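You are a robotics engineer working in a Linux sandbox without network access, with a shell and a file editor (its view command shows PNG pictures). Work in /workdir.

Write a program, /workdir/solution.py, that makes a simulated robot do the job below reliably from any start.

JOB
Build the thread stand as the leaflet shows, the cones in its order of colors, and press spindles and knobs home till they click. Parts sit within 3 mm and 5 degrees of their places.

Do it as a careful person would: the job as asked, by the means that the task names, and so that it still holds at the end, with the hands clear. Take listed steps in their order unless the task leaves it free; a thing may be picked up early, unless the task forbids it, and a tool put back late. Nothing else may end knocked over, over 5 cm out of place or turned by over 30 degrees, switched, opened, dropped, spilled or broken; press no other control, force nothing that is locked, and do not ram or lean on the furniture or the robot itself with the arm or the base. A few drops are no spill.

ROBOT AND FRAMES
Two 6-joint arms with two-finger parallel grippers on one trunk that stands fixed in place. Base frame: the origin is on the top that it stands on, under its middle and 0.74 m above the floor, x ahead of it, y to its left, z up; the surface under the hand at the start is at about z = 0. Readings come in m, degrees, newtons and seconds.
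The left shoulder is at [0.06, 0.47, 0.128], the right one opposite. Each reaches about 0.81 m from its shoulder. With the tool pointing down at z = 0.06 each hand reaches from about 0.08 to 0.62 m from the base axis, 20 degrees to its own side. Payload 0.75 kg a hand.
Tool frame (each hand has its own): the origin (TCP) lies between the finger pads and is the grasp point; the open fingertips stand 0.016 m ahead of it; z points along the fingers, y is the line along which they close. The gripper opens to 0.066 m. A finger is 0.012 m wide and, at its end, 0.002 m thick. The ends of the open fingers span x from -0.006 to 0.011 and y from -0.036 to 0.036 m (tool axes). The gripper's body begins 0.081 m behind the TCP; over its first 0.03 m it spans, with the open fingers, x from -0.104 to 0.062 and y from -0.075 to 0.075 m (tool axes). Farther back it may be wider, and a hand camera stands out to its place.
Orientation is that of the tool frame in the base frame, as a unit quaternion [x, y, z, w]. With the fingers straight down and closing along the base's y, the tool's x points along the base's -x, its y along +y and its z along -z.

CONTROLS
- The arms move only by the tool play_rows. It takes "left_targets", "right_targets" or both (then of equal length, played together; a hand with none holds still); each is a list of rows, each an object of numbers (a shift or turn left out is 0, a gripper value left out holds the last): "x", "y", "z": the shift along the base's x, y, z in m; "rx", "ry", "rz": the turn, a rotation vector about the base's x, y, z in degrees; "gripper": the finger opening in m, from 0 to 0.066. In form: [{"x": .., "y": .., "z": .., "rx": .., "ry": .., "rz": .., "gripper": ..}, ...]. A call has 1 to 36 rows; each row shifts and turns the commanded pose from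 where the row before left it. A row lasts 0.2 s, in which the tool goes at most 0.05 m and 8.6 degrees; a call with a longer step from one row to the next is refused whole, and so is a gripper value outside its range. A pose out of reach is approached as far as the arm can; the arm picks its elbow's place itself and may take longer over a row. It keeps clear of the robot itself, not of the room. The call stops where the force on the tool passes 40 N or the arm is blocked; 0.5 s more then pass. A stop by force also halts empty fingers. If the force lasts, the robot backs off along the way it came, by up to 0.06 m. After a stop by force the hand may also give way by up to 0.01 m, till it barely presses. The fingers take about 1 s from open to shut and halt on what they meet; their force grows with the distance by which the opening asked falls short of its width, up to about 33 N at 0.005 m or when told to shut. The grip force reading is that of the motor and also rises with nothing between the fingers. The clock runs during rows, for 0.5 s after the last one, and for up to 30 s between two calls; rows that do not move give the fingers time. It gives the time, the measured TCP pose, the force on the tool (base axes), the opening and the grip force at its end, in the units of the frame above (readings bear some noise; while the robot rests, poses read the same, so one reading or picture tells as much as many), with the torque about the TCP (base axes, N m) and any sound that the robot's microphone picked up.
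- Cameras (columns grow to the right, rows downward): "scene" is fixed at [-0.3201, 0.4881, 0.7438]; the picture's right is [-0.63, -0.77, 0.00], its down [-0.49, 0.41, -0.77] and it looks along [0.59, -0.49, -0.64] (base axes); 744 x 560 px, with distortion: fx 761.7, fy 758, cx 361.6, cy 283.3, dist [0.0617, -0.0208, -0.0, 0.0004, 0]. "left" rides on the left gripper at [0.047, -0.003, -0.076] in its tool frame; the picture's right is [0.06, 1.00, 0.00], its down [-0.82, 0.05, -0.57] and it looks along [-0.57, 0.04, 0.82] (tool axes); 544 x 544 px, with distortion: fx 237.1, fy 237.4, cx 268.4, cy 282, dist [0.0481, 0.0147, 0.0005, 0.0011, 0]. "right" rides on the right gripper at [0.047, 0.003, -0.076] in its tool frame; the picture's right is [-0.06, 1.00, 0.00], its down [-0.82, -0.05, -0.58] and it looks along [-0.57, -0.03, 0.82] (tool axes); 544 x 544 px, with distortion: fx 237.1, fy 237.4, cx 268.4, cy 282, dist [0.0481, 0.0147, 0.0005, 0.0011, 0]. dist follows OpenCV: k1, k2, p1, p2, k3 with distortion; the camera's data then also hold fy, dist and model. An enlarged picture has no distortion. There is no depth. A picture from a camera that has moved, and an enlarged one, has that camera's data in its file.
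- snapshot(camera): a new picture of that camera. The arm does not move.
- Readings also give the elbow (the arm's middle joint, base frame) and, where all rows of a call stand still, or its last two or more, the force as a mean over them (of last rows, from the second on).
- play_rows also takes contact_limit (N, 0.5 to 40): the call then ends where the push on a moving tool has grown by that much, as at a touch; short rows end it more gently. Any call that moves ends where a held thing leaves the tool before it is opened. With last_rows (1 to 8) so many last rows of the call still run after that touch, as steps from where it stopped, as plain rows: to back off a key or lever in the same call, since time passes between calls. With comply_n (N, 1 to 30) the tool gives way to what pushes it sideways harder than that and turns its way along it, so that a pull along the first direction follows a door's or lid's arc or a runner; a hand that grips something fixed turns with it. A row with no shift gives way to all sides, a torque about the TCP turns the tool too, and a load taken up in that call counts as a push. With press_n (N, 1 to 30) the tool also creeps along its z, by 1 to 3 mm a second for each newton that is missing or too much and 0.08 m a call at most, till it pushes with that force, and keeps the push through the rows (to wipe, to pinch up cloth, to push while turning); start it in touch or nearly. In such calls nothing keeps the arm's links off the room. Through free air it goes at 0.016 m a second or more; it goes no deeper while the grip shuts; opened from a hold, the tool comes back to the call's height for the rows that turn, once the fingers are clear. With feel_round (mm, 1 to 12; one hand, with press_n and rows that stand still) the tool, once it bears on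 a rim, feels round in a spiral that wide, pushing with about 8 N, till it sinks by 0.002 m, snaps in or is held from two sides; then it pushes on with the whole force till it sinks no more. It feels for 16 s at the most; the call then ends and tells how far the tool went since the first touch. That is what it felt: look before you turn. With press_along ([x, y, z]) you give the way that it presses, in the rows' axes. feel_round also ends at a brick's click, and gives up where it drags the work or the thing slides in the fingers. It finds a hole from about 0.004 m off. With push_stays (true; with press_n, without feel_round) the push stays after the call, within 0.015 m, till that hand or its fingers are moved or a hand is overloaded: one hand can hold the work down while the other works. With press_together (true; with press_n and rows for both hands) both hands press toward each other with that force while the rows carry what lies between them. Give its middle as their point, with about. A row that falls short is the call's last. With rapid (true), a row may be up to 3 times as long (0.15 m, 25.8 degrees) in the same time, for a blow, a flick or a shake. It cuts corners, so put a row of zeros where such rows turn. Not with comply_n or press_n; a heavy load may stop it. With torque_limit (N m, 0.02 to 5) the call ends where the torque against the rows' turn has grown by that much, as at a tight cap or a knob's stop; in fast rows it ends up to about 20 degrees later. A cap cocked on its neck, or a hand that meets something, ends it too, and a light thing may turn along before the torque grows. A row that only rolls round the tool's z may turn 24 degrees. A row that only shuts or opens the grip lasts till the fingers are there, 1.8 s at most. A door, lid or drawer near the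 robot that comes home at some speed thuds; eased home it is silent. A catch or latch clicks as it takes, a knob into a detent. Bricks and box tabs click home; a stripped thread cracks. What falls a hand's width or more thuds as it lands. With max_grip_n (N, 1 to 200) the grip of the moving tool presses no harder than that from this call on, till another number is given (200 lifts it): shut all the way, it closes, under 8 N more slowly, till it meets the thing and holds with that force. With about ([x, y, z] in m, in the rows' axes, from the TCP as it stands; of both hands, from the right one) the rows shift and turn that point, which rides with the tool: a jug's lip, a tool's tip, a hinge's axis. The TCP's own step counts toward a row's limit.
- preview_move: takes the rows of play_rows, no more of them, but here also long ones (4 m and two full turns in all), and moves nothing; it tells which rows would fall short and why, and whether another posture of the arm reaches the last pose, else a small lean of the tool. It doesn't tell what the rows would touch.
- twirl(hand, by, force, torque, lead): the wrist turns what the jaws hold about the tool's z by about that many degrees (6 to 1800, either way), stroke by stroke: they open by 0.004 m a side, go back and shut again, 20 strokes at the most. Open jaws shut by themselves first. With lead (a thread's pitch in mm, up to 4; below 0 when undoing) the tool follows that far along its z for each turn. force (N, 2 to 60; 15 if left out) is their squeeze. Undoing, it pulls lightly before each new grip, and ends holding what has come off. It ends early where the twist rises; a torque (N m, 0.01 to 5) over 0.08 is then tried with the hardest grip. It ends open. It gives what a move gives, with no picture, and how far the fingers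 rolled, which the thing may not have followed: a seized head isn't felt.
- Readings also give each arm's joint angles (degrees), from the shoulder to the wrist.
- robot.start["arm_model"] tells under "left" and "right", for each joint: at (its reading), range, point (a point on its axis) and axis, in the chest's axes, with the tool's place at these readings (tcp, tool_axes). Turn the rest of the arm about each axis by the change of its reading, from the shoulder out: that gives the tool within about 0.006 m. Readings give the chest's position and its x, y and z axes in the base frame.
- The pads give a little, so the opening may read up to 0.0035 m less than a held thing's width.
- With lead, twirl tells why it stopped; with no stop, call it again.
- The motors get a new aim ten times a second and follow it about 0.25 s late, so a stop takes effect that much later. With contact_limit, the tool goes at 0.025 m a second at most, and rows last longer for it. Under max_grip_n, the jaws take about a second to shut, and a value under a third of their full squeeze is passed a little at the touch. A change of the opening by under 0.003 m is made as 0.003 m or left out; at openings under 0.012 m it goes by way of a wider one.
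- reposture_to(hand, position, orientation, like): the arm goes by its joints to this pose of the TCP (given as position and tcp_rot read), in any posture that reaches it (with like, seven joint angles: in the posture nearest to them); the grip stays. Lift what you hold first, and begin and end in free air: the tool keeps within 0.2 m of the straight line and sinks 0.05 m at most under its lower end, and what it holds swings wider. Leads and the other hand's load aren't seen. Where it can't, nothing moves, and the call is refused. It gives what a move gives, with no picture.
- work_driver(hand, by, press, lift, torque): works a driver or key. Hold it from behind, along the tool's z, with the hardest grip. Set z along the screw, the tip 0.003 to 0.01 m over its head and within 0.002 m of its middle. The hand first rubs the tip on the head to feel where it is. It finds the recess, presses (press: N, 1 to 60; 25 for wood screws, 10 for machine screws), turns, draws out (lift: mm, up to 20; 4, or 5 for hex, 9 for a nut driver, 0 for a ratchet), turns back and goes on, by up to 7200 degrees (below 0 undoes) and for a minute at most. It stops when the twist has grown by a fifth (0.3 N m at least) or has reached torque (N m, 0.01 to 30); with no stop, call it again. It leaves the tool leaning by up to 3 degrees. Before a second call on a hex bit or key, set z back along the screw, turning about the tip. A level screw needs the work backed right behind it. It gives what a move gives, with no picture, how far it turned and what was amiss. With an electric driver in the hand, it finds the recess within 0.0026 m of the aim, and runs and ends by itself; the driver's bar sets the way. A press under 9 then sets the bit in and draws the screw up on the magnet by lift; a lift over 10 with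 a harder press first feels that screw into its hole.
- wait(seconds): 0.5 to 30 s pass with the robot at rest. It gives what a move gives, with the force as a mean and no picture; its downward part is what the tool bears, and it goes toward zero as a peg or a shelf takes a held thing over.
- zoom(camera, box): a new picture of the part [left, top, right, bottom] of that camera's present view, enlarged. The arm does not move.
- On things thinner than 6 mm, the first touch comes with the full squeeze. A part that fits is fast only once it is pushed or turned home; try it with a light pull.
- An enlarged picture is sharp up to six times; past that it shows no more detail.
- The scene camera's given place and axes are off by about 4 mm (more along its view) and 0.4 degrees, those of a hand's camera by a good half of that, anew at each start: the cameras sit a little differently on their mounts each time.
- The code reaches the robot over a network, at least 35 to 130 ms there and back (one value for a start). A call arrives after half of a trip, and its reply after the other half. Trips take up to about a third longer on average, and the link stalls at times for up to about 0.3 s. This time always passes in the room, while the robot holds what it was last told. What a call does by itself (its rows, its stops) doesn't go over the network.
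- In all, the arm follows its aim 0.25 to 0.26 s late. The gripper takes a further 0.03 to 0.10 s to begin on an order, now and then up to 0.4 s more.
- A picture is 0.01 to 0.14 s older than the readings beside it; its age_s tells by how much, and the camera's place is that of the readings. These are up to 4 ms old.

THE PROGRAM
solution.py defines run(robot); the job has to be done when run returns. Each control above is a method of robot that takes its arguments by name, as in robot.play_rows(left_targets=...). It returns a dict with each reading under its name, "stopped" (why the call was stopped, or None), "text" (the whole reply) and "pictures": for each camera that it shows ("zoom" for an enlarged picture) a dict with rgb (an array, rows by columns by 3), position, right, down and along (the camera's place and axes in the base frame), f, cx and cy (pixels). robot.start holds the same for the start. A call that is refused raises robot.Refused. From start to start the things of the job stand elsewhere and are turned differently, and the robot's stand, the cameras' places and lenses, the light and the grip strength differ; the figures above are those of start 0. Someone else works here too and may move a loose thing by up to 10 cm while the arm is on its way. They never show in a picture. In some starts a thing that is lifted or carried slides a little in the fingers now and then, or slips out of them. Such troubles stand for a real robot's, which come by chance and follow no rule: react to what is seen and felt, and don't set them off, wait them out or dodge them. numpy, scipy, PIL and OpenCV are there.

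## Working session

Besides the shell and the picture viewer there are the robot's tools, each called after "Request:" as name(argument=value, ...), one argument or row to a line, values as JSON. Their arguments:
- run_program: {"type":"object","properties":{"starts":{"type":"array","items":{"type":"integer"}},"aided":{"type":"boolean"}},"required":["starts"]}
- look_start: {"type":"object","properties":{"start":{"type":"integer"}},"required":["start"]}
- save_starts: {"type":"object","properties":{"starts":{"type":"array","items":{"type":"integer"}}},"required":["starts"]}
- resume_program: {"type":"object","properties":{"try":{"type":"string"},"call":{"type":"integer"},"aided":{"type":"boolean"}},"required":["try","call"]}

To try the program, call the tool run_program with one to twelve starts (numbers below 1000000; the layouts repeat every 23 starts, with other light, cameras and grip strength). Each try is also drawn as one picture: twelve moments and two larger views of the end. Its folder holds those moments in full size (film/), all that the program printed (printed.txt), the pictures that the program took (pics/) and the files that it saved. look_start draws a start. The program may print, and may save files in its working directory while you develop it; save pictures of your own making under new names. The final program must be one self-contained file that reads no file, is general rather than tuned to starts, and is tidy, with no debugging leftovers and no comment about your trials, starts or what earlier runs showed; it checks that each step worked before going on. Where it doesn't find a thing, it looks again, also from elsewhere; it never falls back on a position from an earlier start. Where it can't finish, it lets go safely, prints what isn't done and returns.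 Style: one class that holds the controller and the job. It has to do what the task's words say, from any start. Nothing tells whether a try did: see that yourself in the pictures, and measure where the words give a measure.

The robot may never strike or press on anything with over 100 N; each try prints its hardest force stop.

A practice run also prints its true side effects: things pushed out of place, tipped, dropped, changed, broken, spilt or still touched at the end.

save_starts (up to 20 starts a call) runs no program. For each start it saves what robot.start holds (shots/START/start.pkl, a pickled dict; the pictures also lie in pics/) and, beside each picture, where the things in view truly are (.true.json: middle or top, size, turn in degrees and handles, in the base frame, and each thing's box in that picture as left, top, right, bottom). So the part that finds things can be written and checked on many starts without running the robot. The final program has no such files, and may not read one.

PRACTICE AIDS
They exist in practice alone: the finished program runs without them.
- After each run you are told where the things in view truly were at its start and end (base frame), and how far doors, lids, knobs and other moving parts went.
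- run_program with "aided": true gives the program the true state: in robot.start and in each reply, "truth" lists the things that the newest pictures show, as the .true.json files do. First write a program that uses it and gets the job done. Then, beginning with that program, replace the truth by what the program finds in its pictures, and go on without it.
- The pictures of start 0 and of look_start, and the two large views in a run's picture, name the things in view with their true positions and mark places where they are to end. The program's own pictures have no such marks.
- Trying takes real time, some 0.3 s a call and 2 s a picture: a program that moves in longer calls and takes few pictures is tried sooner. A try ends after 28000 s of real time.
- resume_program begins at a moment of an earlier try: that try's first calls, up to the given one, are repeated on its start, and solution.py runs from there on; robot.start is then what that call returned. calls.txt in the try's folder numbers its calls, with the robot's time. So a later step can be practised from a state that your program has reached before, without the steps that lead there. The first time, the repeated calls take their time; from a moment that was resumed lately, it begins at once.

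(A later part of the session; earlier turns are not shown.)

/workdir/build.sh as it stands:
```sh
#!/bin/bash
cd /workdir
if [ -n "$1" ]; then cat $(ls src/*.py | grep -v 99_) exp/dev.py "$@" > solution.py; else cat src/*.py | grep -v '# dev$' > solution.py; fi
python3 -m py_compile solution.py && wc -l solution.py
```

```bash
cd /workdir && ./build.sh && sed -n 1,520p solution.py
```

```text
1925 solution.py
"""Builds the thread stand: spindles, felt pads, cones, guide posts, guide bar and knobs."""
from collections import Counter
from itertools import permutations, product
from types import SimpleNamespace as Record

import cv2
import numpy as np
from scipy.optimize import least_squares
from scipy.spatial import cKDTree
from scipy.spatial.transform import Rotation

HANDS = ("left", "right")
SIDE = {"left": 1.0, "right": -1.0}
RODS = ("spindle", "post")
UP = np.array([0.0, 0.0, 1.0])

# The arms: link lengths (m); each joint's limits, half friction band, jitter per move (rad), sag (rad/m) and stiffness (N m/rad).
UPPER_ARM, UPPER_BEND, FOREARM, HAND = 0.30585, 0.19595, 0.3, 0.1997
JOINT_LOW = np.radians([-170, -98, 24, -170, 12, -170])
JOINT_HIGH = np.radians([170, 67, 168, 170, 121, 170])
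FRICTION = np.radians([0.32, 0.54, 0.4, 0.17, 0.13, 0.32])
JITTER = np.radians([0.15, 0.15, 0.15, 0.11, 0.11, 0.13])
SAG = np.radians([0, 2.05, 1.63, 2.3, 0.8, 0])
STIFFNESS = np.array([43, 265, 227, 10.4, 37, 10.4])
OPEN = 0.066
TIP = np.array([0.002, 0.0, 0.016])
SIGHT = np.array([-0.6, 0.0, 0.8])
CRUISE, HOVER = 0.09, 0.02

# A finger's cross sections, as z, span in x and span in y outward from its pad (tool frame, m).
FINGER = ((0.018, (-0.006, 0.010), (-0.001, 0.004)), (-0.03, (-0.02, 0.0175), (0.002, 0.03)),
          (-0.05, (-0.03, 0.022), (0.004, 0.03)), (-0.072, (-0.022, 0.022), (0.004, 0.03)))

# The stand's base, in its own axes: x along the holes from "1" to "4", y away from the number strip.
BASE_TOP = 0.021
HOLE_X = np.array([-0.148, -0.093, -0.031, 0.031, 0.093, 0.148])
HOLE_RADIUS = 0.0062
EYELET_X = HOLE_X[1:5]

# The rack that the rods come in, the rest under the bar and the leaflet (m).
RACK_TOP, RACK_FLOOR, REST_TOP = 0.0245, 0.005, 0.012
RACK_HOLES = [(x, y) for y in (-0.0225, 0.0225) for x in (-0.045, 0.0, 0.045)]
LEAFLET_SLOPE = np.radians(60)
DRAWN_CONES = np.array([(-0.025, 0.046, 0), (-0.0055, 0.043, 0), (0.0135, 0.040, 0), (0.033, 0.037, 0)])

# Colours, as spans of hue, saturation and brightness, with the table taken as white.
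GAMMA = 2.1
CONE_COLOURS = ("red", "yellow", "green", "blue")
COLOURS = {
    "red": ((-18, 9), (0.5, 1), (0.15, 9)), "yellow": ((38, 62), (0.55, 1), (0.3, 9)),
    "green": ((100, 165), (0.4, 1), (0.12, 9)), "blue": ((205, 248), (0.45, 1), (0.15, 9)),
    "orange": ((10, 29), (0.6, 1), (0.4, 9)), "wood": ((22, 44), (0.22, 0.58), (0.7, 9)),
    "dark": ((-40, 320), (0, 0.3), (0, 0.66)), "pale": ((-40, 320), (0, 0.24), (1.2, 9)),
    "table": ((-40, 320), (0, 0.15), (0.72, 1.2)),
}

# The turned parts, in mm from the foot up: outline (z, r), bore radius and rims (z, r, 1 if brighter outside).
TURNED = {
    "spindle": Record(outline=((0, 4.5), (2.5, 6), (93.5, 6), (96, 4.5)), bore=-1,
                      rims=((2.5, 6, 0), (93.5, 6, 0), (96, 4.5, 0))),
    "post": Record(outline=((0, 4.5), (2.5, 6), (150, 6), (150.01, 4), (168, 4), (171, 2.4)), bore=-1,
                   rims=((2.5, 6, 0), (150, 6, -1), (171, 2.4, -1))),
    "pad": Record(outline=((0, 24), (9, 24), (10, 23)), bore=6.8,
                  rims=((0, 24, 1), (9, 24, 0), (10, 7.8, 0), (9, 6.8, 0))),
    "cone": Record(outline=((0, 22), (4, 22), (8, 20.7), (58, 17), (63, 10), (70, 10)), bore=6.75,
                   rims=((0, 12.7, 0), (0, 22, -1), (8, 20.7, 1), (58, 17, 0), (63, 10, -1), (70, 10, 0), (70, 6.75, 1))),
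    "knob": Record(outline=((0, 9), (16.8, 9), (20, 6)), bore=-1,
                   rims=((0, 4.3, 1), (0.3, 9, 0), (16.8, 9, 0), (20, 6, 0))),
}

# Each part taken roughly as a roller: the height of its middle, half its length and its radius (m).
ROLLER = {"spindle": (0.048, 0.048, 0.006), "post": (0.0855, 0.0855, 0.006), "pad": (0.005, 0.005, 0.024),
          "cone": (0.034, 0.026, 0.019), "knob": (0.01, 0.01, 0.009), "bar": (0.0045, 0.16, 0.011)}

# Everything on the table, as name, kind and colour.
THINGS = [("base", "base", "pale"), ("leaflet", "leaflet", None), ("rack", "rack", "wood"), ("bar", "bar", "dark"), ("rest", "rest", None),
          *((f"{colour} cone", "cone", colour) for colour in CONE_COLOURS),
          *((f"{kind} {k + 1}", kind, colour) for kind, colour, n in (("pad", "dark", 4), ("knob", "orange", 2), ("spindle", None, 4), ("post", None, 2))
            for k in range(n))]

# How each kind is held: its width, the openings to come with and to close to, how deep in the fingers, at what heights and leans (degrees).
GRIP = {
    "spindle": Record(width=0.012, gape=0.024, pinch=0, depth=0.008, heights=(0.08, 0.092, 0.065, 0.05), leans=(0, -4, 10, -10, 20, 30, 40, 52, 90)),
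    "post": Record(width=0.012, gape=0.024, pinch=0, depth=0.008, heights=(0.135, 0.12, 0.105, 0.09, 0.075, 0.06), leans=(0, 10, -10, 20, 30, 38, 46, 54, 90)),
    "pad": Record(width=0.048, gape=0.064, pinch=0.0445, depth=0.003, heights=(0.005,), leans=(0, 10, -10, 20, 40, 90)),
    "cone": Record(width=0.036, gape=0.056, pinch=0, depth=0.008, heights=(0.048, 0.034), leans=(0, 10, -10, 20, 30, 45, 55, 70, 95, 135)),
    "knob": Record(width=0.018, gape=0.034, pinch=0, depth=0.008, heights=(0.011,), leans=(0, 10, -10, 20, 30, 40, 48, 90, 135)),
    "bar": Record(width=0.022, gape=0.04, pinch=0, depth=0.006, heights=(0.0045,), leans=(0, 10, 20, 28, 35)),
}

# Where each kind goes: its foot's height over the base's top, how far it slides on or in, and how far short of home a catch stops it.
SEAT = {
    "spindle": Record(z=-0.015, slide=0.015, catch=0.0015), "post": Record(z=-0.015, slide=0.015, catch=0.0),
    "pad": Record(z=0.0, slide=0.081, catch=0.0), "cone": Record(z=0.01, slide=0.071, catch=0.0),
    "bar": Record(z=0.135, slide=0.021, catch=0.0), "knob": Record(z=0.144, slide=0.012, catch=0.0013),
}

# Places (x, y, lean) from which the hands look over the table, each on its own side.
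OUTLOOKS = ((0.08, 0.21, 0), (0.25, 0.08, 0), (0.28, 0.31, 0), (0.43, 0.31, 8), (0.39, 0.1, 12))

def unit(v):
    return v / np.maximum(np.linalg.norm(v, axis=-1, keepdims=True), 1e-12)


def turn_z(a):
    c, s = np.cos(a), np.sin(a)
    return np.array([[c, -s, 0], [s, c, 0], [0, 0, 1.0]])


def turn_y(a):
    c, s = np.cos(a), np.sin(a)
    return np.array([[c, 0, s], [0, 1.0, 0], [-s, 0, c]])


def turn_x(a):
    c, s = np.cos(a), np.sin(a)
    return np.array([[1.0, 0, 0], [0, c, -s], [0, s, c]])


def turn(vector):
    return cv2.Rodrigues(np.asarray(vector, float))[0]


def turn_vector(R):
    return Rotation.from_matrix(R).as_rotvec()


def frame(p=(0, 0, 0), R=np.eye(3)):
    T = np.eye(4)
    T[:3, :3], T[:3, 3] = R, p
    return T


def inverse(T):
    return frame(-T[:3, :3].T @ T[:3, 3], T[:3, :3].T)


def carry(T, points):
    return np.asarray(points) @ T[:3, :3].T + T[:3, 3]


def shifted(T, by):
    return frame(T[:3, 3] + by, T[:3, :3])


def level_pose(x, z):
    return frame((x[0], x[1], z), turn_z(x[2]))


def yaw_of(T):
    return np.arctan2(T[1, 0], T[0, 0])


def tool_axes(heading, lean=0.0):
    """Fingers down, leaning toward the heading; they close across it, the camera is behind."""
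    return turn_z(heading) @ turn_y(np.pi - lean)


def arm_points(shoulder, q):
    """Elbow, wrist and tool frame of an arm with joint angles q."""
    waist = turn_z(q[0])
    elbow = shoulder + UPPER_ARM * (waist @ turn_y(q[1] + UPPER_BEND))[:, 2]
    fore = waist @ turn_y(q[1] + q[2])
    wrist = elbow + FOREARM * fore[:, 2]
    R = fore @ turn_z(q[3]) @ turn_y(q[4]) @ turn_z(q[5])
    return elbow, wrist, frame(wrist + HAND * R[:, 2], R)


def arm_angles(shoulder, T):
    """Joint angles for a tool frame, elbow up; the arm is stretched toward what is out of reach."""
    w = T[:3, 3] - HAND * T[:3, 2] - shoulder
    bend = np.arccos(np.clip((w @ w - UPPER_ARM ** 2 - FOREARM ** 2) / (2 * UPPER_ARM * FOREARM), -1, 1))
    lift = np.arctan2(np.hypot(w[0], w[1]), w[2]) - np.arctan2(FOREARM * np.sin(bend), UPPER_ARM + FOREARM * np.cos(bend))
    waist = np.arctan2(w[1], w[0])
    M = (turn_z(waist) @ turn_y(lift + bend)).T @ T[:3, :3]
    return np.array([waist, lift - UPPER_BEND, bend + UPPER_BEND, np.arctan2(M[1, 2], M[0, 2]),
                     np.arccos(np.clip(M[2, 2], -1, 1)), np.arctan2(M[2, 1], -M[2, 0])])


def new_view(rgb):
    colours = np.ascontiguousarray(rgb, np.float32)
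    grey = colours.mean(2)
    grain = float(np.abs(np.diff(cv2.blur(grey, (1, 3)), axis=1)).clip(0, 4).mean())
    return Record(colours=colours, grey=grey, grain=grain, free=np.pad(np.ones_like(grey[3:-3, 3:-3], np.uint8), 3), hsv=None)


def project(view, points, pose=None):
    """Pixels of points in a view; pose replaces the camera's own."""
    pose = view.pose if pose is None else pose
    c = (np.asarray(points) - pose[:3, 3]) @ pose[:3, :3]
    return view.f * c[..., :2] / np.maximum(c[..., 2:], 1e-3) + view.centre


def rays(view, pixels):
    n = (np.asarray(pixels, float) - view.centre) / view.f
    return unit(np.concatenate([n, np.ones(n.shape[:-1] + (1,))], -1) @ view.pose[:3, :3].T)


def on_level(view, pixels, z):
    """Where the lines of sight through the pixels meet the level z."""
    d, eye = rays(view, pixels), view.pose[:3, 3]
    return eye + d * (z - eye[2]) / np.minimum(d[..., 2:], -1e-3)


def pixel_area(view, pixels, z):
    """How much of the level z one pixel covers."""
    d = rays(view, pixels)
    return (z - view.pose[2, 3]) ** 2 * (d @ view.pose[:3, 2] / np.maximum(-d[..., 2], 1e-3)) ** 3 / view.f ** 2


def sample(image, pixels, how=cv2.INTER_LINEAR):
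    pixels = np.asarray(pixels, np.float32)
    flat = pixels if pixels.ndim == 3 else pixels.reshape(1, -1, 2)
    out = cv2.remap(image, np.clip(flat, -9, 9999), None, how, borderMode=cv2.BORDER_CONSTANT)
    return out.reshape(pixels.shape[:-1] + image.shape[2:])


def joint_torques(shoulder, q, point, force, moment=(0, 0, 0)):
    """What each joint has to give for the hand to push with a force at a point."""
    elbow, wrist, T = arm_points(shoulder, q)
    across, fore = turn_z(q[0])[:, 1], unit(wrist - elbow)
    axes = np.array([UP, across, across, fore, turn(q[3] * fore) @ across, T[:3, 2]])
    return (axes * (np.cross(point - np.array([shoulder, shoulder, elbow, elbow, wrist, wrist]), force) + moment)).sum(1)

def balls_between(a, b, r_a, r_b=None):
    """A row of balls (x, y, z, radius) that fills a rod or a cone."""
    a, b, r_b = np.asarray(a, float), np.asarray(b, float), r_a if r_b is None else r_b
    n = int(np.ceil(np.linalg.norm(b - a) / (0.9 * min(r_a, r_b)))) + 1
    return np.linspace(np.r_[a, r_a], np.r_[b, r_b], n)


def balls_in_slab(x, y, z, r):
    xs, ys = (np.linspace(lo + r, hi - r, int(np.ceil((hi - lo) / (1.3 * r)))) for lo, hi in (x, y))
    return np.array([[a, b, z, r] for a in xs for b in ys])


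def balls_in_ring(radius, z, r, n):
    a = np.arange(n) * 2 * np.pi / n
    return np.c_[radius * np.cos(a), radius * np.sin(a), np.full(n, z), np.full(n, r)]


def carry_balls(T, balls):
    return np.c_[carry(T, balls[:, :3]), balls[:, 3]]


def bottom(balls):
    return (balls[:, 2] - balls[:, 3]).min()


BALLS = {
    "spindle": balls_between((0, 0, 0.005), (0, 0, 0.091), 0.0063),
    "post": np.r_[balls_between((0, 0, 0.005), (0, 0, 0.146), 0.0063), balls_between((0, 0, 0.154), (0, 0, 0.167), 0.0043)],
    "pad": np.r_[balls_in_ring(0.019, 0.005, 0.0055, 20), balls_in_ring(0.012, 0.005, 0.005, 8)],
    "cone": np.r_[balls_between((0, 0, 0.019), (0, 0, 0.050), 0.020, 0.016), [[0, 0, 0.061, 0.0105]],
                  balls_in_ring(0.017, 0.005, 0.005, 14)],
    "knob": np.array([[0, 0, 0.009, 0.0095], [0, 0, 0.012, 0.0095]]),
    "bar": balls_in_slab((-0.16, 0.16), (-0.011, 0.011), 0.0045, 0.0055),
    "base": balls_in_slab((-0.168, 0.168), (-0.048, 0.036), -0.010, 0.0105),
    "rack": balls_in_slab((-0.067, 0.067), (-0.045, 0.045), 0.0125, 0.0125),
    "rest": np.concatenate([balls_between((x, -0.017, 0.006), (x, 0.017, 0.006), 0.007) for x in (-0.062, 0.062)]
                           + [balls_between((-0.055, 0, 0.002), (0.055, 0, 0.002), 0.005)]),
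    "leaflet": np.r_[balls_in_slab((-0.215, 0.215), (0, 0.06), -0.008, 0.009), balls_in_slab((-0.22, 0.22), (0.04, 0.31), -0.018, 0.02),
                     [(x, y, -1.7 * (0.29 - y), 0.025) for x in (-0.19, 0.19) for y in np.arange(0.16, 0.28, 0.012)]],
}

# The number strip, and the light brim in front of it, which look like a dark part and like a rod.
STRIP, BRIM = (balls_between((-half, y, 0), (half, y, 0), r) for half, y, r in ((0.115, -0.0375, 0.005), (0.125, -0.047, 0.002)))


def hand_boxes(opening):
    """The gripper as boxes (middle, half size) in the tool frame; the last four are its body."""
    w = 500 * opening
    finger = np.array([[-5, 9, w, w + 4, 11, 16], [-7, 10, w, w + 7, 5, 11], [-9, 12, w, w + 11, -1, 5],
                       [-13, 15, w + 1, w + 16, -10, -1], [-19, 20, w + 2, w + 23, -22, -10],
                       [-28, 28, w + 3, w + 29, -50, -22], [-21, 21, w + 5, w + 29, -78, -50]], float)
    body = np.array([[-28, 28, -77, 77, -102, -78], [20, 63, -12, 12, -90, -70],
                     [-113, -28, -26, 26, -138, -96], [-36, 36, -36, 36, -225, -100]], float)
    spans = np.r_[finger, finger[:, [0, 1, 3, 2, 4, 5]] * [1, 1, -1, -1, 1, 1], body].reshape(-1, 3, 2) / 1000
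    return spans.mean(2), (spans[:, :, 1] - spans[:, :, 0]) / 2


def undersides(boxes, T):
    """The height of each box's lowest corner."""
    middle, half = boxes
    return carry(T, middle)[:, 2] - half @ np.abs(T[2, :3])


def gap_to_boxes(boxes, T, balls):
    middle, half = boxes
    local = (balls[:, :3] - T[:3, 3]) @ T[:3, :3]
    near = np.linalg.norm(local - (-0.01, 0, -0.09), axis=1) - balls[:, 3] < 0.19
    if not near.any():
        return 0.05
    out = np.abs(local[near, None] - middle) - half
    gaps = np.linalg.norm(np.maximum(out, 0), axis=2) + np.minimum(out.max(2), 0)
    return float((gaps.min(1) - balls[near, 3]).min())


def gap_to_link(a, b, radius, balls):
    s = np.clip((balls[:, :3] - a) @ (b - a) / ((b - a) @ (b - a)), 0, 1)
    return float((np.linalg.norm(balls[:, :3] - a - s[:, None] * (b - a), axis=1) - balls[:, 3]).min() - radius)


def gap_to_balls(these, balls):
    middle = these[:, :3].mean(0)
    span = (np.linalg.norm(these[:, :3] - middle, axis=1) + these[:, 3]).max()
    near = balls[np.linalg.norm(balls[:, :3] - middle, axis=1) - balls[:, 3] < span + 0.05]
    if not len(near):
        return 0.05
    return float((np.linalg.norm(these[:, None, :3] - near[:, :3], axis=2) - near[:, 3] - these[:, 3:]).min())


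def fronts(eye, balls):
    """The point of each ball that is nearest to the eye."""
    return balls[:, :3] + balls[:, 3:] * unit(eye - balls[:, :3])


def blocked(eye, points, balls):
    """Which points the balls hide from the eye."""
    sight, to_ball, radius = points - eye, balls[:, :3] - eye, balls[:, 3] - 0.0015
    far = np.linalg.norm(sight, axis=1, keepdims=True)
    along = (sight / far) @ to_ball.T
    inside = radius ** 2 - (to_ball ** 2).sum(1) + along ** 2
    return ((inside > 0) & (along > 0) & (along - np.sqrt(np.abs(inside)) < far)).any(1)


def edge(points, across, along, sign):
    """Rows of an edge model. sign: 1 if brighter toward across, -1 if darker, 0 if not known."""
    points = np.asarray(points, float)
    return np.c_[points, np.broadcast_to(across, points.shape), np.broadcast_to(along, points.shape), np.full(len(points), sign)]


def line_edge(a, b, n, across, sign=1):
    return edge(np.linspace(a, b, n), across, unit(np.subtract(b, a)), sign)


def ring_edge(middle, radius, n, sign=1):
    a = np.arange(n) * 2 * np.pi / n
    out = np.c_[np.cos(a), np.sin(a), np.zeros(n)]
    return edge(middle + radius * out, out, np.cross(UP, out), sign)


def slab_edge(x, y, z, corner, spacing, sign):
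    """The outline of a level rectangle, without its corners; across points outward."""
    nx, ny = (int((hi - lo - 2 * corner) / spacing) + 2 for lo, hi in (x, y))
    return np.concatenate([line_edge((x[0] + corner, y[k], z), (x[1] - corner, y[k], z), nx, (0, 2 * k - 1, 0), sign) for k in (0, 1)]
                          + [line_edge((x[k], y[0] + corner, z), (x[k], y[1] - corner, z), ny, (2 * k - 1, 0, 0), sign) for k in (0, 1)])


FLAT_EDGES = {
    "base": np.concatenate([slab_edge((-0.168, 0.168), (-0.048, 0.036), 0, 0.01, 0.005, -1),
                            slab_edge((-0.12, 0.12), (-0.045, -0.03), 0.0003, 0.002, 0.005, 1)]
                           + [ring_edge((x, 0, 0), HOLE_RADIUS, 24) for x in HOLE_X]),
    "bar": np.concatenate([slab_edge((-0.16, 0.16), (-0.011, 0.011), 0.009, 0.005, 0.005, 0)]
                          + [ring_edge((x, 0, 0.009), 0.0045, 16, 0) for x in HOLE_X[::5]]
                          + [ring_edge((x, 0, 0.0091), r, 14, sign) for x in EYELET_X for r, sign in ((0.0055, -1), (0.0029, 1))]),
    "rack": slab_edge((-0.067, 0.067), (-0.0443, 0.0443), RACK_TOP, 0.006, 0.004, 0),
    "leaflet": slab_edge((-0.21, 0.21), (0, 0.3), 0, 0.005, 0.008, -1),
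}


def model_edges(kind, eye):
    """The edges of a thing that show from the eye, all in the thing's own frame."""
    if kind in FLAT_EDGES:
        return FLAT_EDGES[kind]
    shape = TURNED[kind]
    outline = np.array(shape.outline) / 1000
    edges = [ring_edge((0, 0, z / 1000), r / 1000, 36, sign) for z, r, sign in shape.rims]
    for (z0, r0), (z1, r1) in zip(outline, outline[1:]):
        if z1 - z0 > 0.007:
            cosine = (r0 + (r1 - r0) * (eye[2] - z0) / (z1 - z0)) / max(np.hypot(eye[0], eye[1]), 1e-6)
            for side in (-1, 1) if abs(cosine) < 0.97 else ():
                out = turn_z(np.arctan2(eye[1], eye[0]) + side * np.arccos(cosine))[:, 0]
                edges.append(line_edge(r0 * out + z0 * UP, r1 * out + z1 * UP, int(np.sqrt(z1 - z0) * 100), out, 0))
    edges = np.concatenate(edges)
    ahead = edges[:, None, :3] + unit(eye - edges[:, :3])[:, None] * np.geomspace(0.001, 0.18, 30)[:, None]
    radius = np.hypot(ahead[..., 0], ahead[..., 1])
    inside = (radius < np.interp(ahead[..., 2], *outline.T, left=0, right=0) - 1e-4) & (radius > shape.bore / 1000 + 1e-4)
    return edges[~inside.any(1)]


def in_sight(view, points, screen=np.zeros((0, 4))):
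    """Which points lie in the picture, not hidden by the fingers or by the balls of the screen."""
    eye = view.pose[:3, 3]
    shown = (sample(view.free, project(view, points), cv2.INTER_NEAREST) > 0) & (unit(points - eye) @ view.pose[:3, 2] > 0.2)
    if shown.any():
        shown[shown] = ~blocked(eye, points[shown], screen)
    return shown


def trace_edges(view, T, edges, reach):
    """Seeks each edge of a model placed at T across its projection, up to reach pixels away."""
    points = carry(T, edges[:, :3])
    at = project(view, points)
    across, along = (project(view, points + 1e-4 * edges[:, k:k + 3] @ T[:3, :3].T) - at for k in (3, 6))
    along = unit(along)
    normal = np.c_[-along[:, 1], along[:, 0]]
    normal *= np.sign((across * normal).sum(1) + 1e-12)[:, None]
    steps = np.arange(-reach - 1.0, reach + 1.01, 0.5)
    spots = at[:, None] + normal[:, None] * steps[:, None]
    colours = np.maximum(sum(sample(view.colours, spots + k * along[:, None], cv2.INTER_CUBIC) for k in (-1, 0, 1)) / 3, 0)

    def slopes(profile):
        rise, sign = profile[:, 2:] - profile[:, :-2], edges[:, 9:]
        return np.where(sign == 0, np.sqrt((rise ** 2).mean(2)), sign * rise.mean(2))

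    slope = slopes(colours ** GAMMA)
    row, k = np.arange(len(at)), np.clip(slope.argmax(1), 1, slope.shape[1] - 2)
    a, b, c = slope[row, k - 1], slope[row, k], slope[row, k + 1]
    found = at + normal * (steps[k + 1] + 0.5 * np.clip(0.5 * (a - c) / np.minimum(a - 2 * b + c, -1e-9), -1, 1))[:, None]
    good = (slopes(colours)[row, k] > 3 + 2.5 * view.grain) & (b >= a) & (b >= c) & (sample(view.free, found, cv2.INTER_NEAREST) > 0)
    return Record(view=view, points=edges[good, :3], pixels=found[good], normal=normal[good], shown=len(edges))


def fit_pose(views, kind, T, spread, reaches, pivot=(0, 0, 0), screen=np.zeros((0, 4)), squash=1.0):
    """Fits a thing's pose to the edges in the views, starting from T.

    spread tells how far it may be off: along and about its own axes, turning about the pivot.
    reaches are the search widths (m), screen holds the balls of other things that may hide it,
    and squash is the share of its width along y that is left in a grip."""
    spread, x = np.asarray(spread, float), np.zeros(6)
    free = np.diag(spread)[spread > 0]

    def pose(x):
        return T @ frame(x[:3] + pivot, turn(x[3:])) @ frame(np.negative(pivot))

    def misses(x):
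        P = pose(x)
        return np.concatenate([((project(e.view, carry(P, e.points)) - e.pixels) * e.normal).sum(1) for e in seen])

    for reach in reaches:
        seen, noise, P = [], [], pose(x)
        for view in views:
            eye = view.pose[:3, 3]
            edges = model_edges(kind, carry(inverse(P), eye)) * np.r_[np.tile((1, squash, 1), 3), 1]
            edges = edges[in_sight(view, carry(P, edges[:, :3]), screen)]
            if len(edges):
                scale = view.f / np.median((carry(P, edges[:, :3]) - eye) @ view.pose[:3, 2])
                seen.append(trace_edges(view, P, edges, np.clip(reach * scale, 1.5, 60)))
                noise += [max(0.3, reach * scale / 6)] * len(seen[-1].points)
        if len(noise) < 10:
            return Record(pose=T, share=0.0, count=0, shown=sum(e.shown for e in seen), cover=np.diag(spread ** 2))
        noise = np.array(noise)
        for _ in range(3):
            miss = misses(x)
            J = np.stack([(misses(x + 1e-3 * d) - miss) / 1e-3 for d in free], 1)
            step = np.zeros(len(free))
            for _ in range(6):
                weight = 0.25 / (noise ** 2 + (miss + J @ step) ** 2)
                H = J.T @ (J * weight[:, None]) + np.eye(len(free))
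                step = -np.linalg.solve(H, J.T @ (weight * miss) + x[spread > 0] / spread[spread > 0])
            x = x + step @ free
            if np.abs(J @ step).max() < 0.5:
                break
    count, shown = int((np.abs(misses(x)) < np.maximum(0.7, 2 * noise)).sum()), sum(e.shown for e in seen)
    return Record(pose=pose(x), share=count / shown, count=count, shown=shown, cover=free.T @ np.linalg.inv(H) @ free)


def dark_spots(view):
    """Pixels of small round dark spots on a light ground."""
    size = int(0.03 * view.f / max(view.pose[2, 3], 0.1)) | 1
    ground = cv2.morphologyEx(view.grey, cv2.MORPH_CLOSE, cv2.getStructuringElement(cv2.MORPH_RECT, (size, size)))
    mask = (view.grey < 0.68 * ground) & (ground > 0.65 * np.percentile(view.grey, 97)) & (view.free > 0)
    _, _, stats, middles = cv2.connectedComponentsWithStats(mask.astype(np.uint8))
    area = stats[:, 4] * pixel_area(view, middles, BASE_TOP)
    near = np.linalg.norm(on_level(view, middles, BASE_TOP)[:, :2] - (0.2, 0), axis=1) < 0.36
    return middles[(stats[:, 4] > 8) & (stats[:, 4] > 0.5 * stats[:, 2] * stats[:, 3]) & (area > 3e-5) & (area < 3.5e-4) & near]


def spot_base(view, near=None):
    """Finds the empty base by its row of holes, in a view whose pose may be some degrees off."""
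    pixels = dark_spots(view)
    spots = on_level(view, pixels, BASE_TOP)
    guesses = []
    for i, j in zip(*np.nonzero(np.abs(np.linalg.norm(spots[:, None] - spots, axis=2) / 0.121 - 1) < 0.25)):
        for k in range(4):
            step = (spots[j] - spots[i]) / (HOLE_X[k + 2] - HOLE_X[k])
            holes = spots[i] + (HOLE_X - HOLE_X[k])[:, None] * step
            T = frame(holes.mean(0), turn_z(np.arctan2(step[1], step[0])))
            if near is not None and (T[:3, 0] @ near[:3, 0] < 0.95 or np.linalg.norm(T[:3, 3] - near[:3, 3]) > 0.06):
                continue
            gaps = np.linalg.norm(holes[:, None] - spots, axis=2)
            hit = gaps.min(1) < 0.016
            strip, beside = (sample(view.grey, project(view, carry(T, [(x, y, 0) for x in np.linspace(-0.1, 0.1, 15)]))) for y in (-0.0375, 0.018))
            dark = ((strip < 0.6 * beside) & (strip > 0)).mean()
            if hit.sum() >= 4 and dark > 0.3:
                guesses.append((hit.sum() + 2 * dark, T, hit, pixels[gaps.argmin(1)[hit]]))
    best, tried = None, set()
    for _, T, hit, matched in sorted(guesses, key=lambda g: -g[0]):
        key = hit.tobytes() + matched.tobytes()
        if key in tried or len(tried) == 5:
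            continue
        tried.add(key)
        holes, eye = np.c_[HOLE_X, np.zeros((6, 2))][hit], view.pose[:3, 3]

        def moved(x):
            swing = frame(eye, turn(x[:3])) @ frame(-eye)
            return swing @ shifted(T, x[3:6]) @ frame(R=turn_z(x[6]))

        x = least_squares(lambda x: np.r_[(project(view, carry(moved(x), holes)) - matched).ravel() / 0.5,
                                         x / (0.04, 0.04, 0.04, 0.1, 0.1, 0.004, 0.1)], np.zeros(7), x_scale=0.01).x
        fit = fit_pose([view], "base", moved(x), (0.02, 0.02, 0.02, 0.1, 0.1, 0.1), (0.006, 0.004, 0.002, 0.001, 0.0005, 0.0005))
        if fit.share > 0.65 and fit.count > 130 and (best is None or fit.count > best.count):
            best = fit
            if fit.share > 0.8:
                break
    return best



def coloured(view, colour):
    """The mask of a colour in a wide view, with the table taken as white."""
    if view.hsv is None:
        table = np.array([(x, y, 0) for x in np.arange(0.03, 0.48, 0.01) for y in np.arange(-0.42, 0.42, 0.01)])
        table = table[in_sight(view, table)]
        white = np.median(sample(view.colours, project(view, table)) if len(table) > 50 else view.colours[view.free > 0], 0)
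        view.hsv = cv2.cvtColor(view.colours / np.maximum(white, 1), cv2.COLOR_RGB2HSV)
        view.hsv[..., 0] = (view.hsv[..., 0] + 40) % 360 - 40
    return cv2.inRange(view.hsv, *np.transpose(COLOURS[colour]).astype(float)) & view.free
```

```bash
cd /workdir && cat src/45_stray.py | sed -n 1,120p && cat src/50_class.py | sed -n 1,200p
```

```text
def evidence(view, colour, screen):
    """The view, with pictures that are high on a thing of that colour; a rod is known as a light streak."""
    light = np.float32(coloured(view, colour)) if colour else np.log(view.colours[..., 2] + 20) / 0.15
    view, mm = masked(view, screen), 0.001 * view.f / view.pose[2, 3]
    light, kernel = cv2.GaussianBlur(light, (0, 0), 0.8 * mm), np.ones((int(3 * mm) | 1,) * 2)
    view.inner, view.outer = cv2.dilate(light, kernel), cv2.erode(light, kernel)
    view.seeds = np.argwhere((light - cv2.blur(light, (int((120 if colour else 30) * mm),) * 2) > 0.4) & (view.free > 0))[:, ::-1]
    view.seeds = view.seeds[in_workspace(on_level(view, view.seeds, 0.03)) & (rays(view, view.seeds)[:, 2] < -0.55)]
    return view


def likeness(views, kind, middles, axes):
    """How well rollers with those middles and axes stand out in the views, judged on lines across them."""
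    _, half, radius = ROLLER[kind]
    along, weights = np.r_[np.linspace(-0.88, 0.88, 9), -1, 1], np.r_[np.ones(9), -2, -2]
    hits, looks, shadow = 0, 4, 0.005 if kind in ("pad", "bar") else 0.0015
    for view in views:
        sight = unit(middles - view.pose[:3, 3])
        across, facing = unit(np.cross(axes, sight)), np.abs((axes * sight).sum(1, keepdims=True))
        straight, cap = half * np.sqrt(1.0001 - facing ** 2), radius * facing + 1e-4
        width = radius * np.sqrt(1 - np.clip((np.abs(along) * (straight + cap) - straight) / cap, 0, 0.88) ** 2)
        lines = (middles[:, None] + (along * half)[:, None] * axes[:, None]
                 + (along * cap + (0.0035 + shadow) * np.trunc(along))[..., None] * np.cross(sight, across)[:, None])
        rises, shown = [], sight @ view.pose[:3, 2:3] > 0.4
        for side in (-across[:, None], across[:, None]):
            inner, outer = (project(view, lines + (width + extra)[..., None] * side) for extra in (-0.004, shadow))
            rises.append(sample(view.inner, inner) - sample(view.outer, outer))
            shown = shown & (sample(view.free, inner, cv2.INTER_NEAREST) > 0) & (sample(view.free, outer, cv2.INTER_NEAREST) > 0)
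        hits, looks = hits + (np.clip(np.minimum(*rises), 0, 1) * shown) @ weights, looks + shown[:, :9].sum(1)
    return hits / looks


def roller_poses(views, kind, balls, around, within, luck):
    """Groups of poses of a part that may lie any way up, the likeliest first, found by drawing many and bettering the best.

    The part is expected to lie about that near to a point, outside the balls, and to rest on them or on the table."""
    middle, half, radius = ROLLER[kind]
    points = np.concatenate([np.zeros((0, 3))] + [
        on_level(view, view.seeds[luck.integers(len(view.seeds), size=n)], 0.004 + luck.exponential(0.02, (n, 1)).clip(0, 0.15))
        for view in views for n in [30000 // len(views)] if len(view.seeds)])
    points = points[np.linalg.norm(points[:, :2] - around[:2], axis=1) < 2 * within + half]
    if len(points) < 20:
        return []
    axes = unit(luck.normal(size=points.shape) * np.array([(1, 1, 0), (1, 1, 0), (1, 1, 0.3), (1, 1, 1), (0.01, 0.01, 1)])[luck.integers(5, size=len(points))])
    middles, size, tree = points + luck.uniform(-0.5, 0.5, (len(points), 1)) * half * axes, max(half, radius), cKDTree(balls[:, :3])
    for step in (0.01, 0.008, 0.006, 0.004, 0.003, 0.002, 0.001, 0):
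        lowest = half * np.abs(axes[:, 2]) + (0.005 if kind == "bar" else radius * np.hypot(*axes.T[:2])) - 0.001
        middles[:, 2] = np.maximum(middles[:, 2], lowest)
        distance, nearest = tree.query(middles[:, None] + half * np.linspace(-0.9, 0.9, 7)[:, None] * axes[:, None], distance_upper_bound=0.06)
        gaps = distance - np.r_[balls[:, 3], 0][nearest]
        afloat = np.clip(np.minimum(middles[:, 2] - lowest, gaps.min(1) - radius - 0.002), 0, 0.01)
        far = np.linalg.norm(middles[:, :2] - around[:2], axis=1) / within
        scores = likeness(views, kind, middles, axes) - (gaps < 0).mean(1) - 20 * afloat - 0.15 * np.minimum(far, 1.4) ** 2
        if step == 0.01:
            order = np.argsort(-scores)[:4000]
            cells = (middles[order, :2] // 0.04) @ (1, 100)
            best = order[np.sort(np.concatenate([np.flatnonzero(cells == cell)[:15] for cell in set(cells)]))][:200]
        else:
            best = scores.reshape(-1, 20).argmax(1) + 20 * np.arange(len(scores) // 20)
        middles, axes, scores = (np.repeat(values[best], 20, 0) for values in (middles, axes, scores))
        shakes = step * luck.random((len(axes), 1)) * (np.arange(len(axes)) % 20 > 0)[:, None]
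        middles = middles + shakes * (0.6 * luck.normal(size=axes.shape) + half / 0.03 * axes * luck.normal(size=shakes.shape))
        axes = unit(axes + 0.6 * shakes / size * luck.normal(size=axes.shape))
    groups = []
    for k in 20 * np.argsort(-scores[::20])[:(scores[::20] > 0.2).sum()]:
        group = next((group for group in groups if np.linalg.norm(middles[k] - middles[group[0]]) < 0.025 + half / 2), None)
        if group is None:
            groups.append([k])
            if len(groups) < 5: LOG("  likely", kind, round(scores[k], 2), middles[k] * 1e3, axes[k])  # dev
        elif all(np.linalg.norm(middles[k] - middles[j]) + size * np.linalg.norm(np.cross(axes[k], axes[j])) > min(0.006, size / 2) for j in group):
            group.append(k)
    return [[frame(middles[k], axis_frame(kind, way * axes[k])) @ frame(-middle * UP) for k in group[:8] for way in (1, -1)] for group in groups]


def best_roller(views, kind, poses, screen, solid):
    """The best fit of a part to the views from any of the poses; it is judged view by view, as they differ a little."""
    middle, half, radius = ROLLER[kind]
    swing, pivot = 0.005 / max(half, radius), middle * UP
    spread = np.array([0.005, 0.005, 0.005, 0.1 if kind == "bar" else swing, swing, swing * (kind == "bar")])

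    def possible(pose):
        own = carry_balls(pose, BALLS[kind])
        return bottom(own) > -0.008 and (gap_to_balls(own, solid) > -0.008 or (kind in RODS and abs(pose[2, 2]) > 0.99))

    def fitted(poses):
        fits = [fit_pose(views, kind, T, spread, (0.008, 0.004, 0.002), pivot, screen) for T in poses]
        return sorted((fit for fit in fits if possible(fit.pose)), key=lambda fit: -fit.count)[:4]

    fits = fitted(poses)
    if fits and half > 0.04:
        along, ways = (np.eye(3)[0], [fits[0].pose]) if kind == "bar" else (UP, [fits[0].pose, reverse(kind, fits[0].pose)])
        fits = fits[:2] + fitted([T @ frame(d * along) for T in ways for d in np.arange(-0.5 * half, 0.5 * half, 0.008)])
    for fit in fits:
        singles = [fit_pose([view], kind, fit.pose, spread * (0.3, 0.3, 0.3, 0.1, 0.1, 0.1), (0.003, 0.0015, 0.0007, 0.0005), pivot, screen) for view in views]
        due = [max(single.shown, 0.7 * len(model_edges(kind, carry(inverse(fit.pose), view.pose[:3, 3])))) for single, view in zip(singles, views)]
        fit.share = sum(single.count for single in singles) / sum(due)
        LOG("    fit", kind, round(fit.share, 2), [(round(s.share, 2), s.count) for s in singles], carry(fit.pose, pivot) * 1e3, fit.pose[:3, 2]) if VERBOSE else 0  # dev
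    return max(fits, key=lambda fit: fit.share, default=Record(pose=poses[0], share=0.0))


def reverse(kind, pose):
    return pose @ frame(2 * ROLLER[kind][0] * UP, turn_y(np.pi))


def axis_frame(kind, axis):
    """The axes of a part with that long or turning axis, its y level."""
    R = turn_z(np.arctan2(axis[1], axis[0])) @ turn_y(np.arccos(np.clip(axis[2], -1, 1)))
    return R @ turn_y(-np.pi / 2) if kind == "bar" else R


def resting_pose(kind, spot, R):
    """The pose of a part that is turned so and touches the table, its middle over the spot."""
    T = frame(spot, R) @ frame(-ROLLER[kind][0] * UP)
    if kind not in TURNED:
        return shifted(T, -bottom(carry_balls(T, BALLS[kind])) * UP)
    return shifted(T, (max(r * np.hypot(*R[:2, 2]) - z * R[2, 2] for z, r in TURNED[kind].outline) / 1000 - T[2, 3]) * UP)


class ThreadStand:
    """The controller of both arms and the job."""

    def __init__(self, robot):
        self.robot, self.state = robot, robot.start
        self.lens = {name: picture for name, picture in robot.start["pictures"].items()}
        self.arm = {hand: self.new_arm(hand) for hand in HANDS}
        self.things = {name: Record(kind=kind, colour=colour, on=None, local=None, lost=True, stray=False, hole=None, home=False) for name, kind, colour in THINGS}
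        self.order = None
        self.fixtures = {"trunk": np.r_[balls_between((0, 0, 0.03), (0, 0, 0.06), 0.055), balls_between((0, 0, 0.095), (-0.154, 0, 0.563), 0.025)]}
        for hand, arm in self.arm.items():
            self.rebase(hand)
            foot = arm.shoulder * (1, 1, 0)
            self.fixtures[hand] = np.r_[balls_between(foot + 0.03 * UP, foot + 0.13 * UP, 0.07), carry_balls(frame(foot), balls_in_ring(0.09, 0.005, 0.015, 30))]
        self.clicks, self.offers, self.searches = 0, 0, Counter()
        self.luck, self.unrest = np.random.default_rng(0), 0.0

    # ---- Arms

    def new_arm(self, hand):
        picture = self.lens[hand]
        arm = Record(shoulder=np.add(self.state["arm_model"][hand]["point"][1], self.state["chest position"]).round(3),
                     zero=np.zeros(6), calibration=np.zeros(12))
        arm.told_mount = arm.mount = inverse(self.reading(hand)) @ self.camera_frame(picture)
        return arm

    @staticmethod
    def camera_frame(picture):
        u, _, vt = np.linalg.svd(np.stack([picture["right"], picture["down"], picture["along"]], 1))
        return frame(picture["position"], u @ vt)

    def reading(self, hand):
        return frame(self.state[hand + "_position"], Rotation.from_quat(self.state[hand + "_tcp_rot"]).as_matrix())

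    def joints(self, hand):
        """The true joint angles: those read, plus each joint's calibrated zero."""
        arm = self.arm[hand]
        return arm_angles(arm.shoulder, self.reading(hand)) + arm.zero

    def tool(self, hand, q=None):
        return arm_points(self.arm[hand].shoulder, self.joints(hand) if q is None else q)[2]

    def solve(self, hand, T):
        """Joint angles for a tool frame, or None beyond the arm's reach."""
        q = arm_angles(self.arm[hand].shoulder, T)
        return q if (q > JOINT_LOW).all() and (q < JOINT_HIGH).all() else None

    def play(self, hand, rows, **options):
        try:
            self.state = self.robot.play_rows(**{hand + "_targets": rows}, **options)
        except self.robot.Refused as refusal:
            raise RuntimeError(f"a move was refused ({refusal})")
        self.clicks += any(line.startswith("heard") and ("snap" in line or "click" in line) for line in self.state["text"].splitlines())
        if self.state["stopped"]:
            self.rebase(hand)
        return self.state["stopped"]

    def drive(self, hand, path, rest=0, opening=None, push=None, touching=False, **options):
        """Takes up the joints' slack and runs through joint angles, one row each, aiming ahead by friction and sag.

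        push is a (point, force) that the hand is to exert at the end."""
        arm = self.arm[hand]
        start = anchor = self.joints(hand)
        way, rows = np.zeros(6), []
        taut = start + np.clip(path[0] - start, *np.radians([-0.06, 0.06]))
        for q in path if push else [taut, taut, *path]:
            moving = np.abs(q - anchor) > np.radians(0.05)
            way, anchor = np.where(moving, np.sign(q - anchor), way), np.where(moving, q, anchor)
            aim = q + way * FRICTION + self.sag(hand, q)
            if push:
                aim += joint_torques(arm.shoulder, q, *push) / STIFFNESS
            last, arm.command = arm.command, self.tool(hand, aim - arm.zero)
            step = np.r_[arm.command[:3, 3] - last[:3, 3], np.degrees(turn_vector(arm.command[:3, :3] @ last[:3, :3].T))]
            n = int(np.ceil(max(np.linalg.norm(step[:3]) / 0.049, np.linalg.norm(step[3:]) / 8.4, 1e-6)))
            rows += [dict(zip(("x", "y", "z", "rx", "ry", "rz"), map(float, step / n)))] * n
        if opening is not None:
            rows[0] = dict(rows[0], gripper=float(opening))
        rows += [{}] * rest
        stopped = None
        while rows and not stopped:
            stopped, rows = self.play(hand, rows[:36], **options), rows[36:]
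        if stopped and not (push or touching or "left the tool" in stopped):
            raise RuntimeError(f"the {hand} hand met something ({stopped})")
        q = self.joints(hand)
        ahead = aim - q - self.sag(hand, q)
        if not (stopped or push or touching):
            stuck = (len(path) < 3) & (way * (q - start) < np.radians(0.04))
            due = np.where(way == 0, np.clip(ahead, -FRICTION, FRICTION), way * (FRICTION - stuck * np.radians(0.12)))
            gain = np.where(np.abs(due - ahead) > np.radians(0.8), 0.8, arm.doubt)
            arm.command, arm.doubt = self.tool(hand, aim + gain * (due - ahead) - arm.zero), max(0.35, 0.7 * arm.doubt)
        return stopped

    def rebase(self, hand):
        """Takes the commanded pose to be the one that holds the arm where it is."""
        arm, q = self.arm[hand], self.joints(hand)
        arm.command, arm.doubt = self.tool(hand, q + self.sag(hand, q) - arm.zero), 1.0

    def sag(self, hand, q):
        return SAG * joint_torques(self.arm[hand].shoulder, q, self.tool(hand, q)[:3, 3], UP)

    def glide(self, hand, goal, speed=0.05, **options):
        """Moves the tool along a straight line to a frame."""
        T = self.tool(hand)
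        shift, swing = goal[:3, 3] - T[:3, 3], turn_vector(goal[:3, :3] @ T[:3, :3].T)
        n = int(np.ceil(max(np.linalg.norm(shift), 0.25 * np.linalg.norm(swing), 1e-6) / (0.2 * speed)))
        path = [arm_angles(self.arm[hand].shoulder, frame(T[:3, 3] + s * shift, turn(s * swing) @ T[:3, :3])) for s in np.arange(1, n + 1) / n]
        return self.drive(hand, path, **options)

    def steer(self, hand, goal, points, **options):
        """One short step that brings points of the tool to where the goal frame has them, moving only the joints that are worth their jitter."""
        shoulder, q, T, points = self.arm[hand].shoulder, self.joints(hand), self.tool(hand), np.atleast_2d(points)
        at, shift, swing = carry(T, points), np.diag([1, 1, 0.4]), np.diag([0.04, 0.04, 0.01])
        J = np.array([joint_torques(shoulder, q, p, force) for p in at for force in shift]
                     + [joint_torques(shoulder, q, at[0], np.zeros(3), moment) for moment in swing])
        due = np.r_[((carry(goal, points) - at) @ shift).ravel(), swing @ turn_vector(goal[:3, :3] @ T[:3, :3].T)]
        steps = [np.linalg.lstsq(J * used, due, rcond=None)[0] * used for used in list(product((0, 1), repeat=6))[1:]]
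        step = min(steps, key=lambda s: ((J @ s - due) ** 2).sum() + ((J * np.hypot(JITTER * (s != 0), 0.1 * s)) ** 2).sum())
        LOG("    steer", self.miss(hand, goal, points).mean(0) * 1e3, np.degrees(step)) if VERBOSE else 0  # dev
        return self.drive(hand, [q + step], **options)

    def miss(self, hand, goal, points):
        return carry(self.tool(hand), points) - carry(goal, points)

    def settle(self, hand, goal, points, within, tries=10):
        """Nudges the tool till points of it lie where the goal frame has them, judged mainly across the table."""
        for _ in range(tries):
            if np.linalg.norm(self.miss(hand, goal, points) * (1, 1, 0.35), axis=-1).max() < within:
                break
            self.steer(hand, goal, points)

    def grip(self, hand, opening):
        self.play(hand, [{"gripper": float(opening)}])
        return self.width(hand)

    def pinch(self, hand, opening):
        """Closes on something soft to just that opening, anew if the fingers come to rest elsewhere."""
        for _ in range(5):
            self.grip(hand, opening)
            for _ in range(2):
                self.play(hand, [{}] * 3)
            LOG("  pinch", self.width(hand) * 1e3, self.state[hand + "_finger_force"])  # dev
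            if abs(self.width(hand) - opening) < 0.0013:
                break
            self.grip(hand, opening + 0.012)
        return self.width(hand)

    # ---- The map of things

    def pose(self, name):
        """The frame of a thing or of a hand. A thing's own is kept relative to what it is on."""
        if name is None or name in HANDS:
            return np.eye(4) if name is None else self.tool(name)
        return self.pose(self.things[name].on) @ self.things[name].local

    def note(self, name, T, on=None):
        thing = self.things[name]
        thing.on, thing.local, thing.lost = on, inverse(self.pose(on)) @ T, False

    def lose(self, name):
        """Takes a part to be astray: anywhere near its place on the map, and any way up."""
        thing = self.things[name]
        self.note(name, self.pose(name))
        thing.lost, thing.stray, thing.hole, thing.home = True, True, None, False

    def held(self, hand):
        return next((name for name, thing in self.things.items() if thing.on == hand), None)

    def balls(self, names):
        known = [carry_balls(self.pose(name), BALLS[self.things[name].kind]) for name in names if self.things[name].local is not None]
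        return np.concatenate(known + [np.zeros((0, 4))])

    def screen(self, *names):
        """The balls of all that may hide these things."""
        return self.balls(name for name, thing in self.things.items() if name not in names and not thing.lost)

    # ---- Keeping clear

    def scenery(self, without=(), floor=0.0):
        """The balls of all that stands on the table and rises above the floor."""
        balls = np.concatenate([*self.fixtures.values(), self.balls(n for n, thing in self.things.items() if n not in without and thing.on not in HANDS)])
        return balls[balls[:, 2] + balls[:, 3] > floor + 0.003]

    def arm_balls(self, hand):
        """The balls of an arm and its load, with room to spare."""
        elbow, wrist, T = arm_points(self.arm[hand].shoulder, self.joints(hand))
        return np.concatenate([balls_between(self.arm[hand].shoulder, elbow, 0.06), balls_between(elbow, wrist, 0.06), balls_between(wrist, T[:3, 3], 0.06),
                               [[*carry(T, (0, 0, -0.1)), 0.13]], self.balls(filter(None, [self.held(hand)]))])

    def gap(self, hand, q, balls, boxes, load=None, floor=0.0):
        """The least distance of the arm, its hand and its load from the balls, and of the hand's body from the floor."""
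        shoulder = self.arm[hand].shoulder
        elbow, wrist, T = arm_points(shoulder, q)
        far = balls[np.linalg.norm(balls[:, :3] - shoulder, axis=1) > 0.17]
        gaps = [gap_to_boxes(boxes, T, balls), undersides(boxes, T)[-4:].min() - floor,
                gap_to_link(shoulder, elbow, 0.035, far), gap_to_link(elbow, wrist, 0.032, far)]
        if load is not None:
            gaps.append(gap_to_balls(carry_balls(T, load), balls))
        return min(gaps)
```

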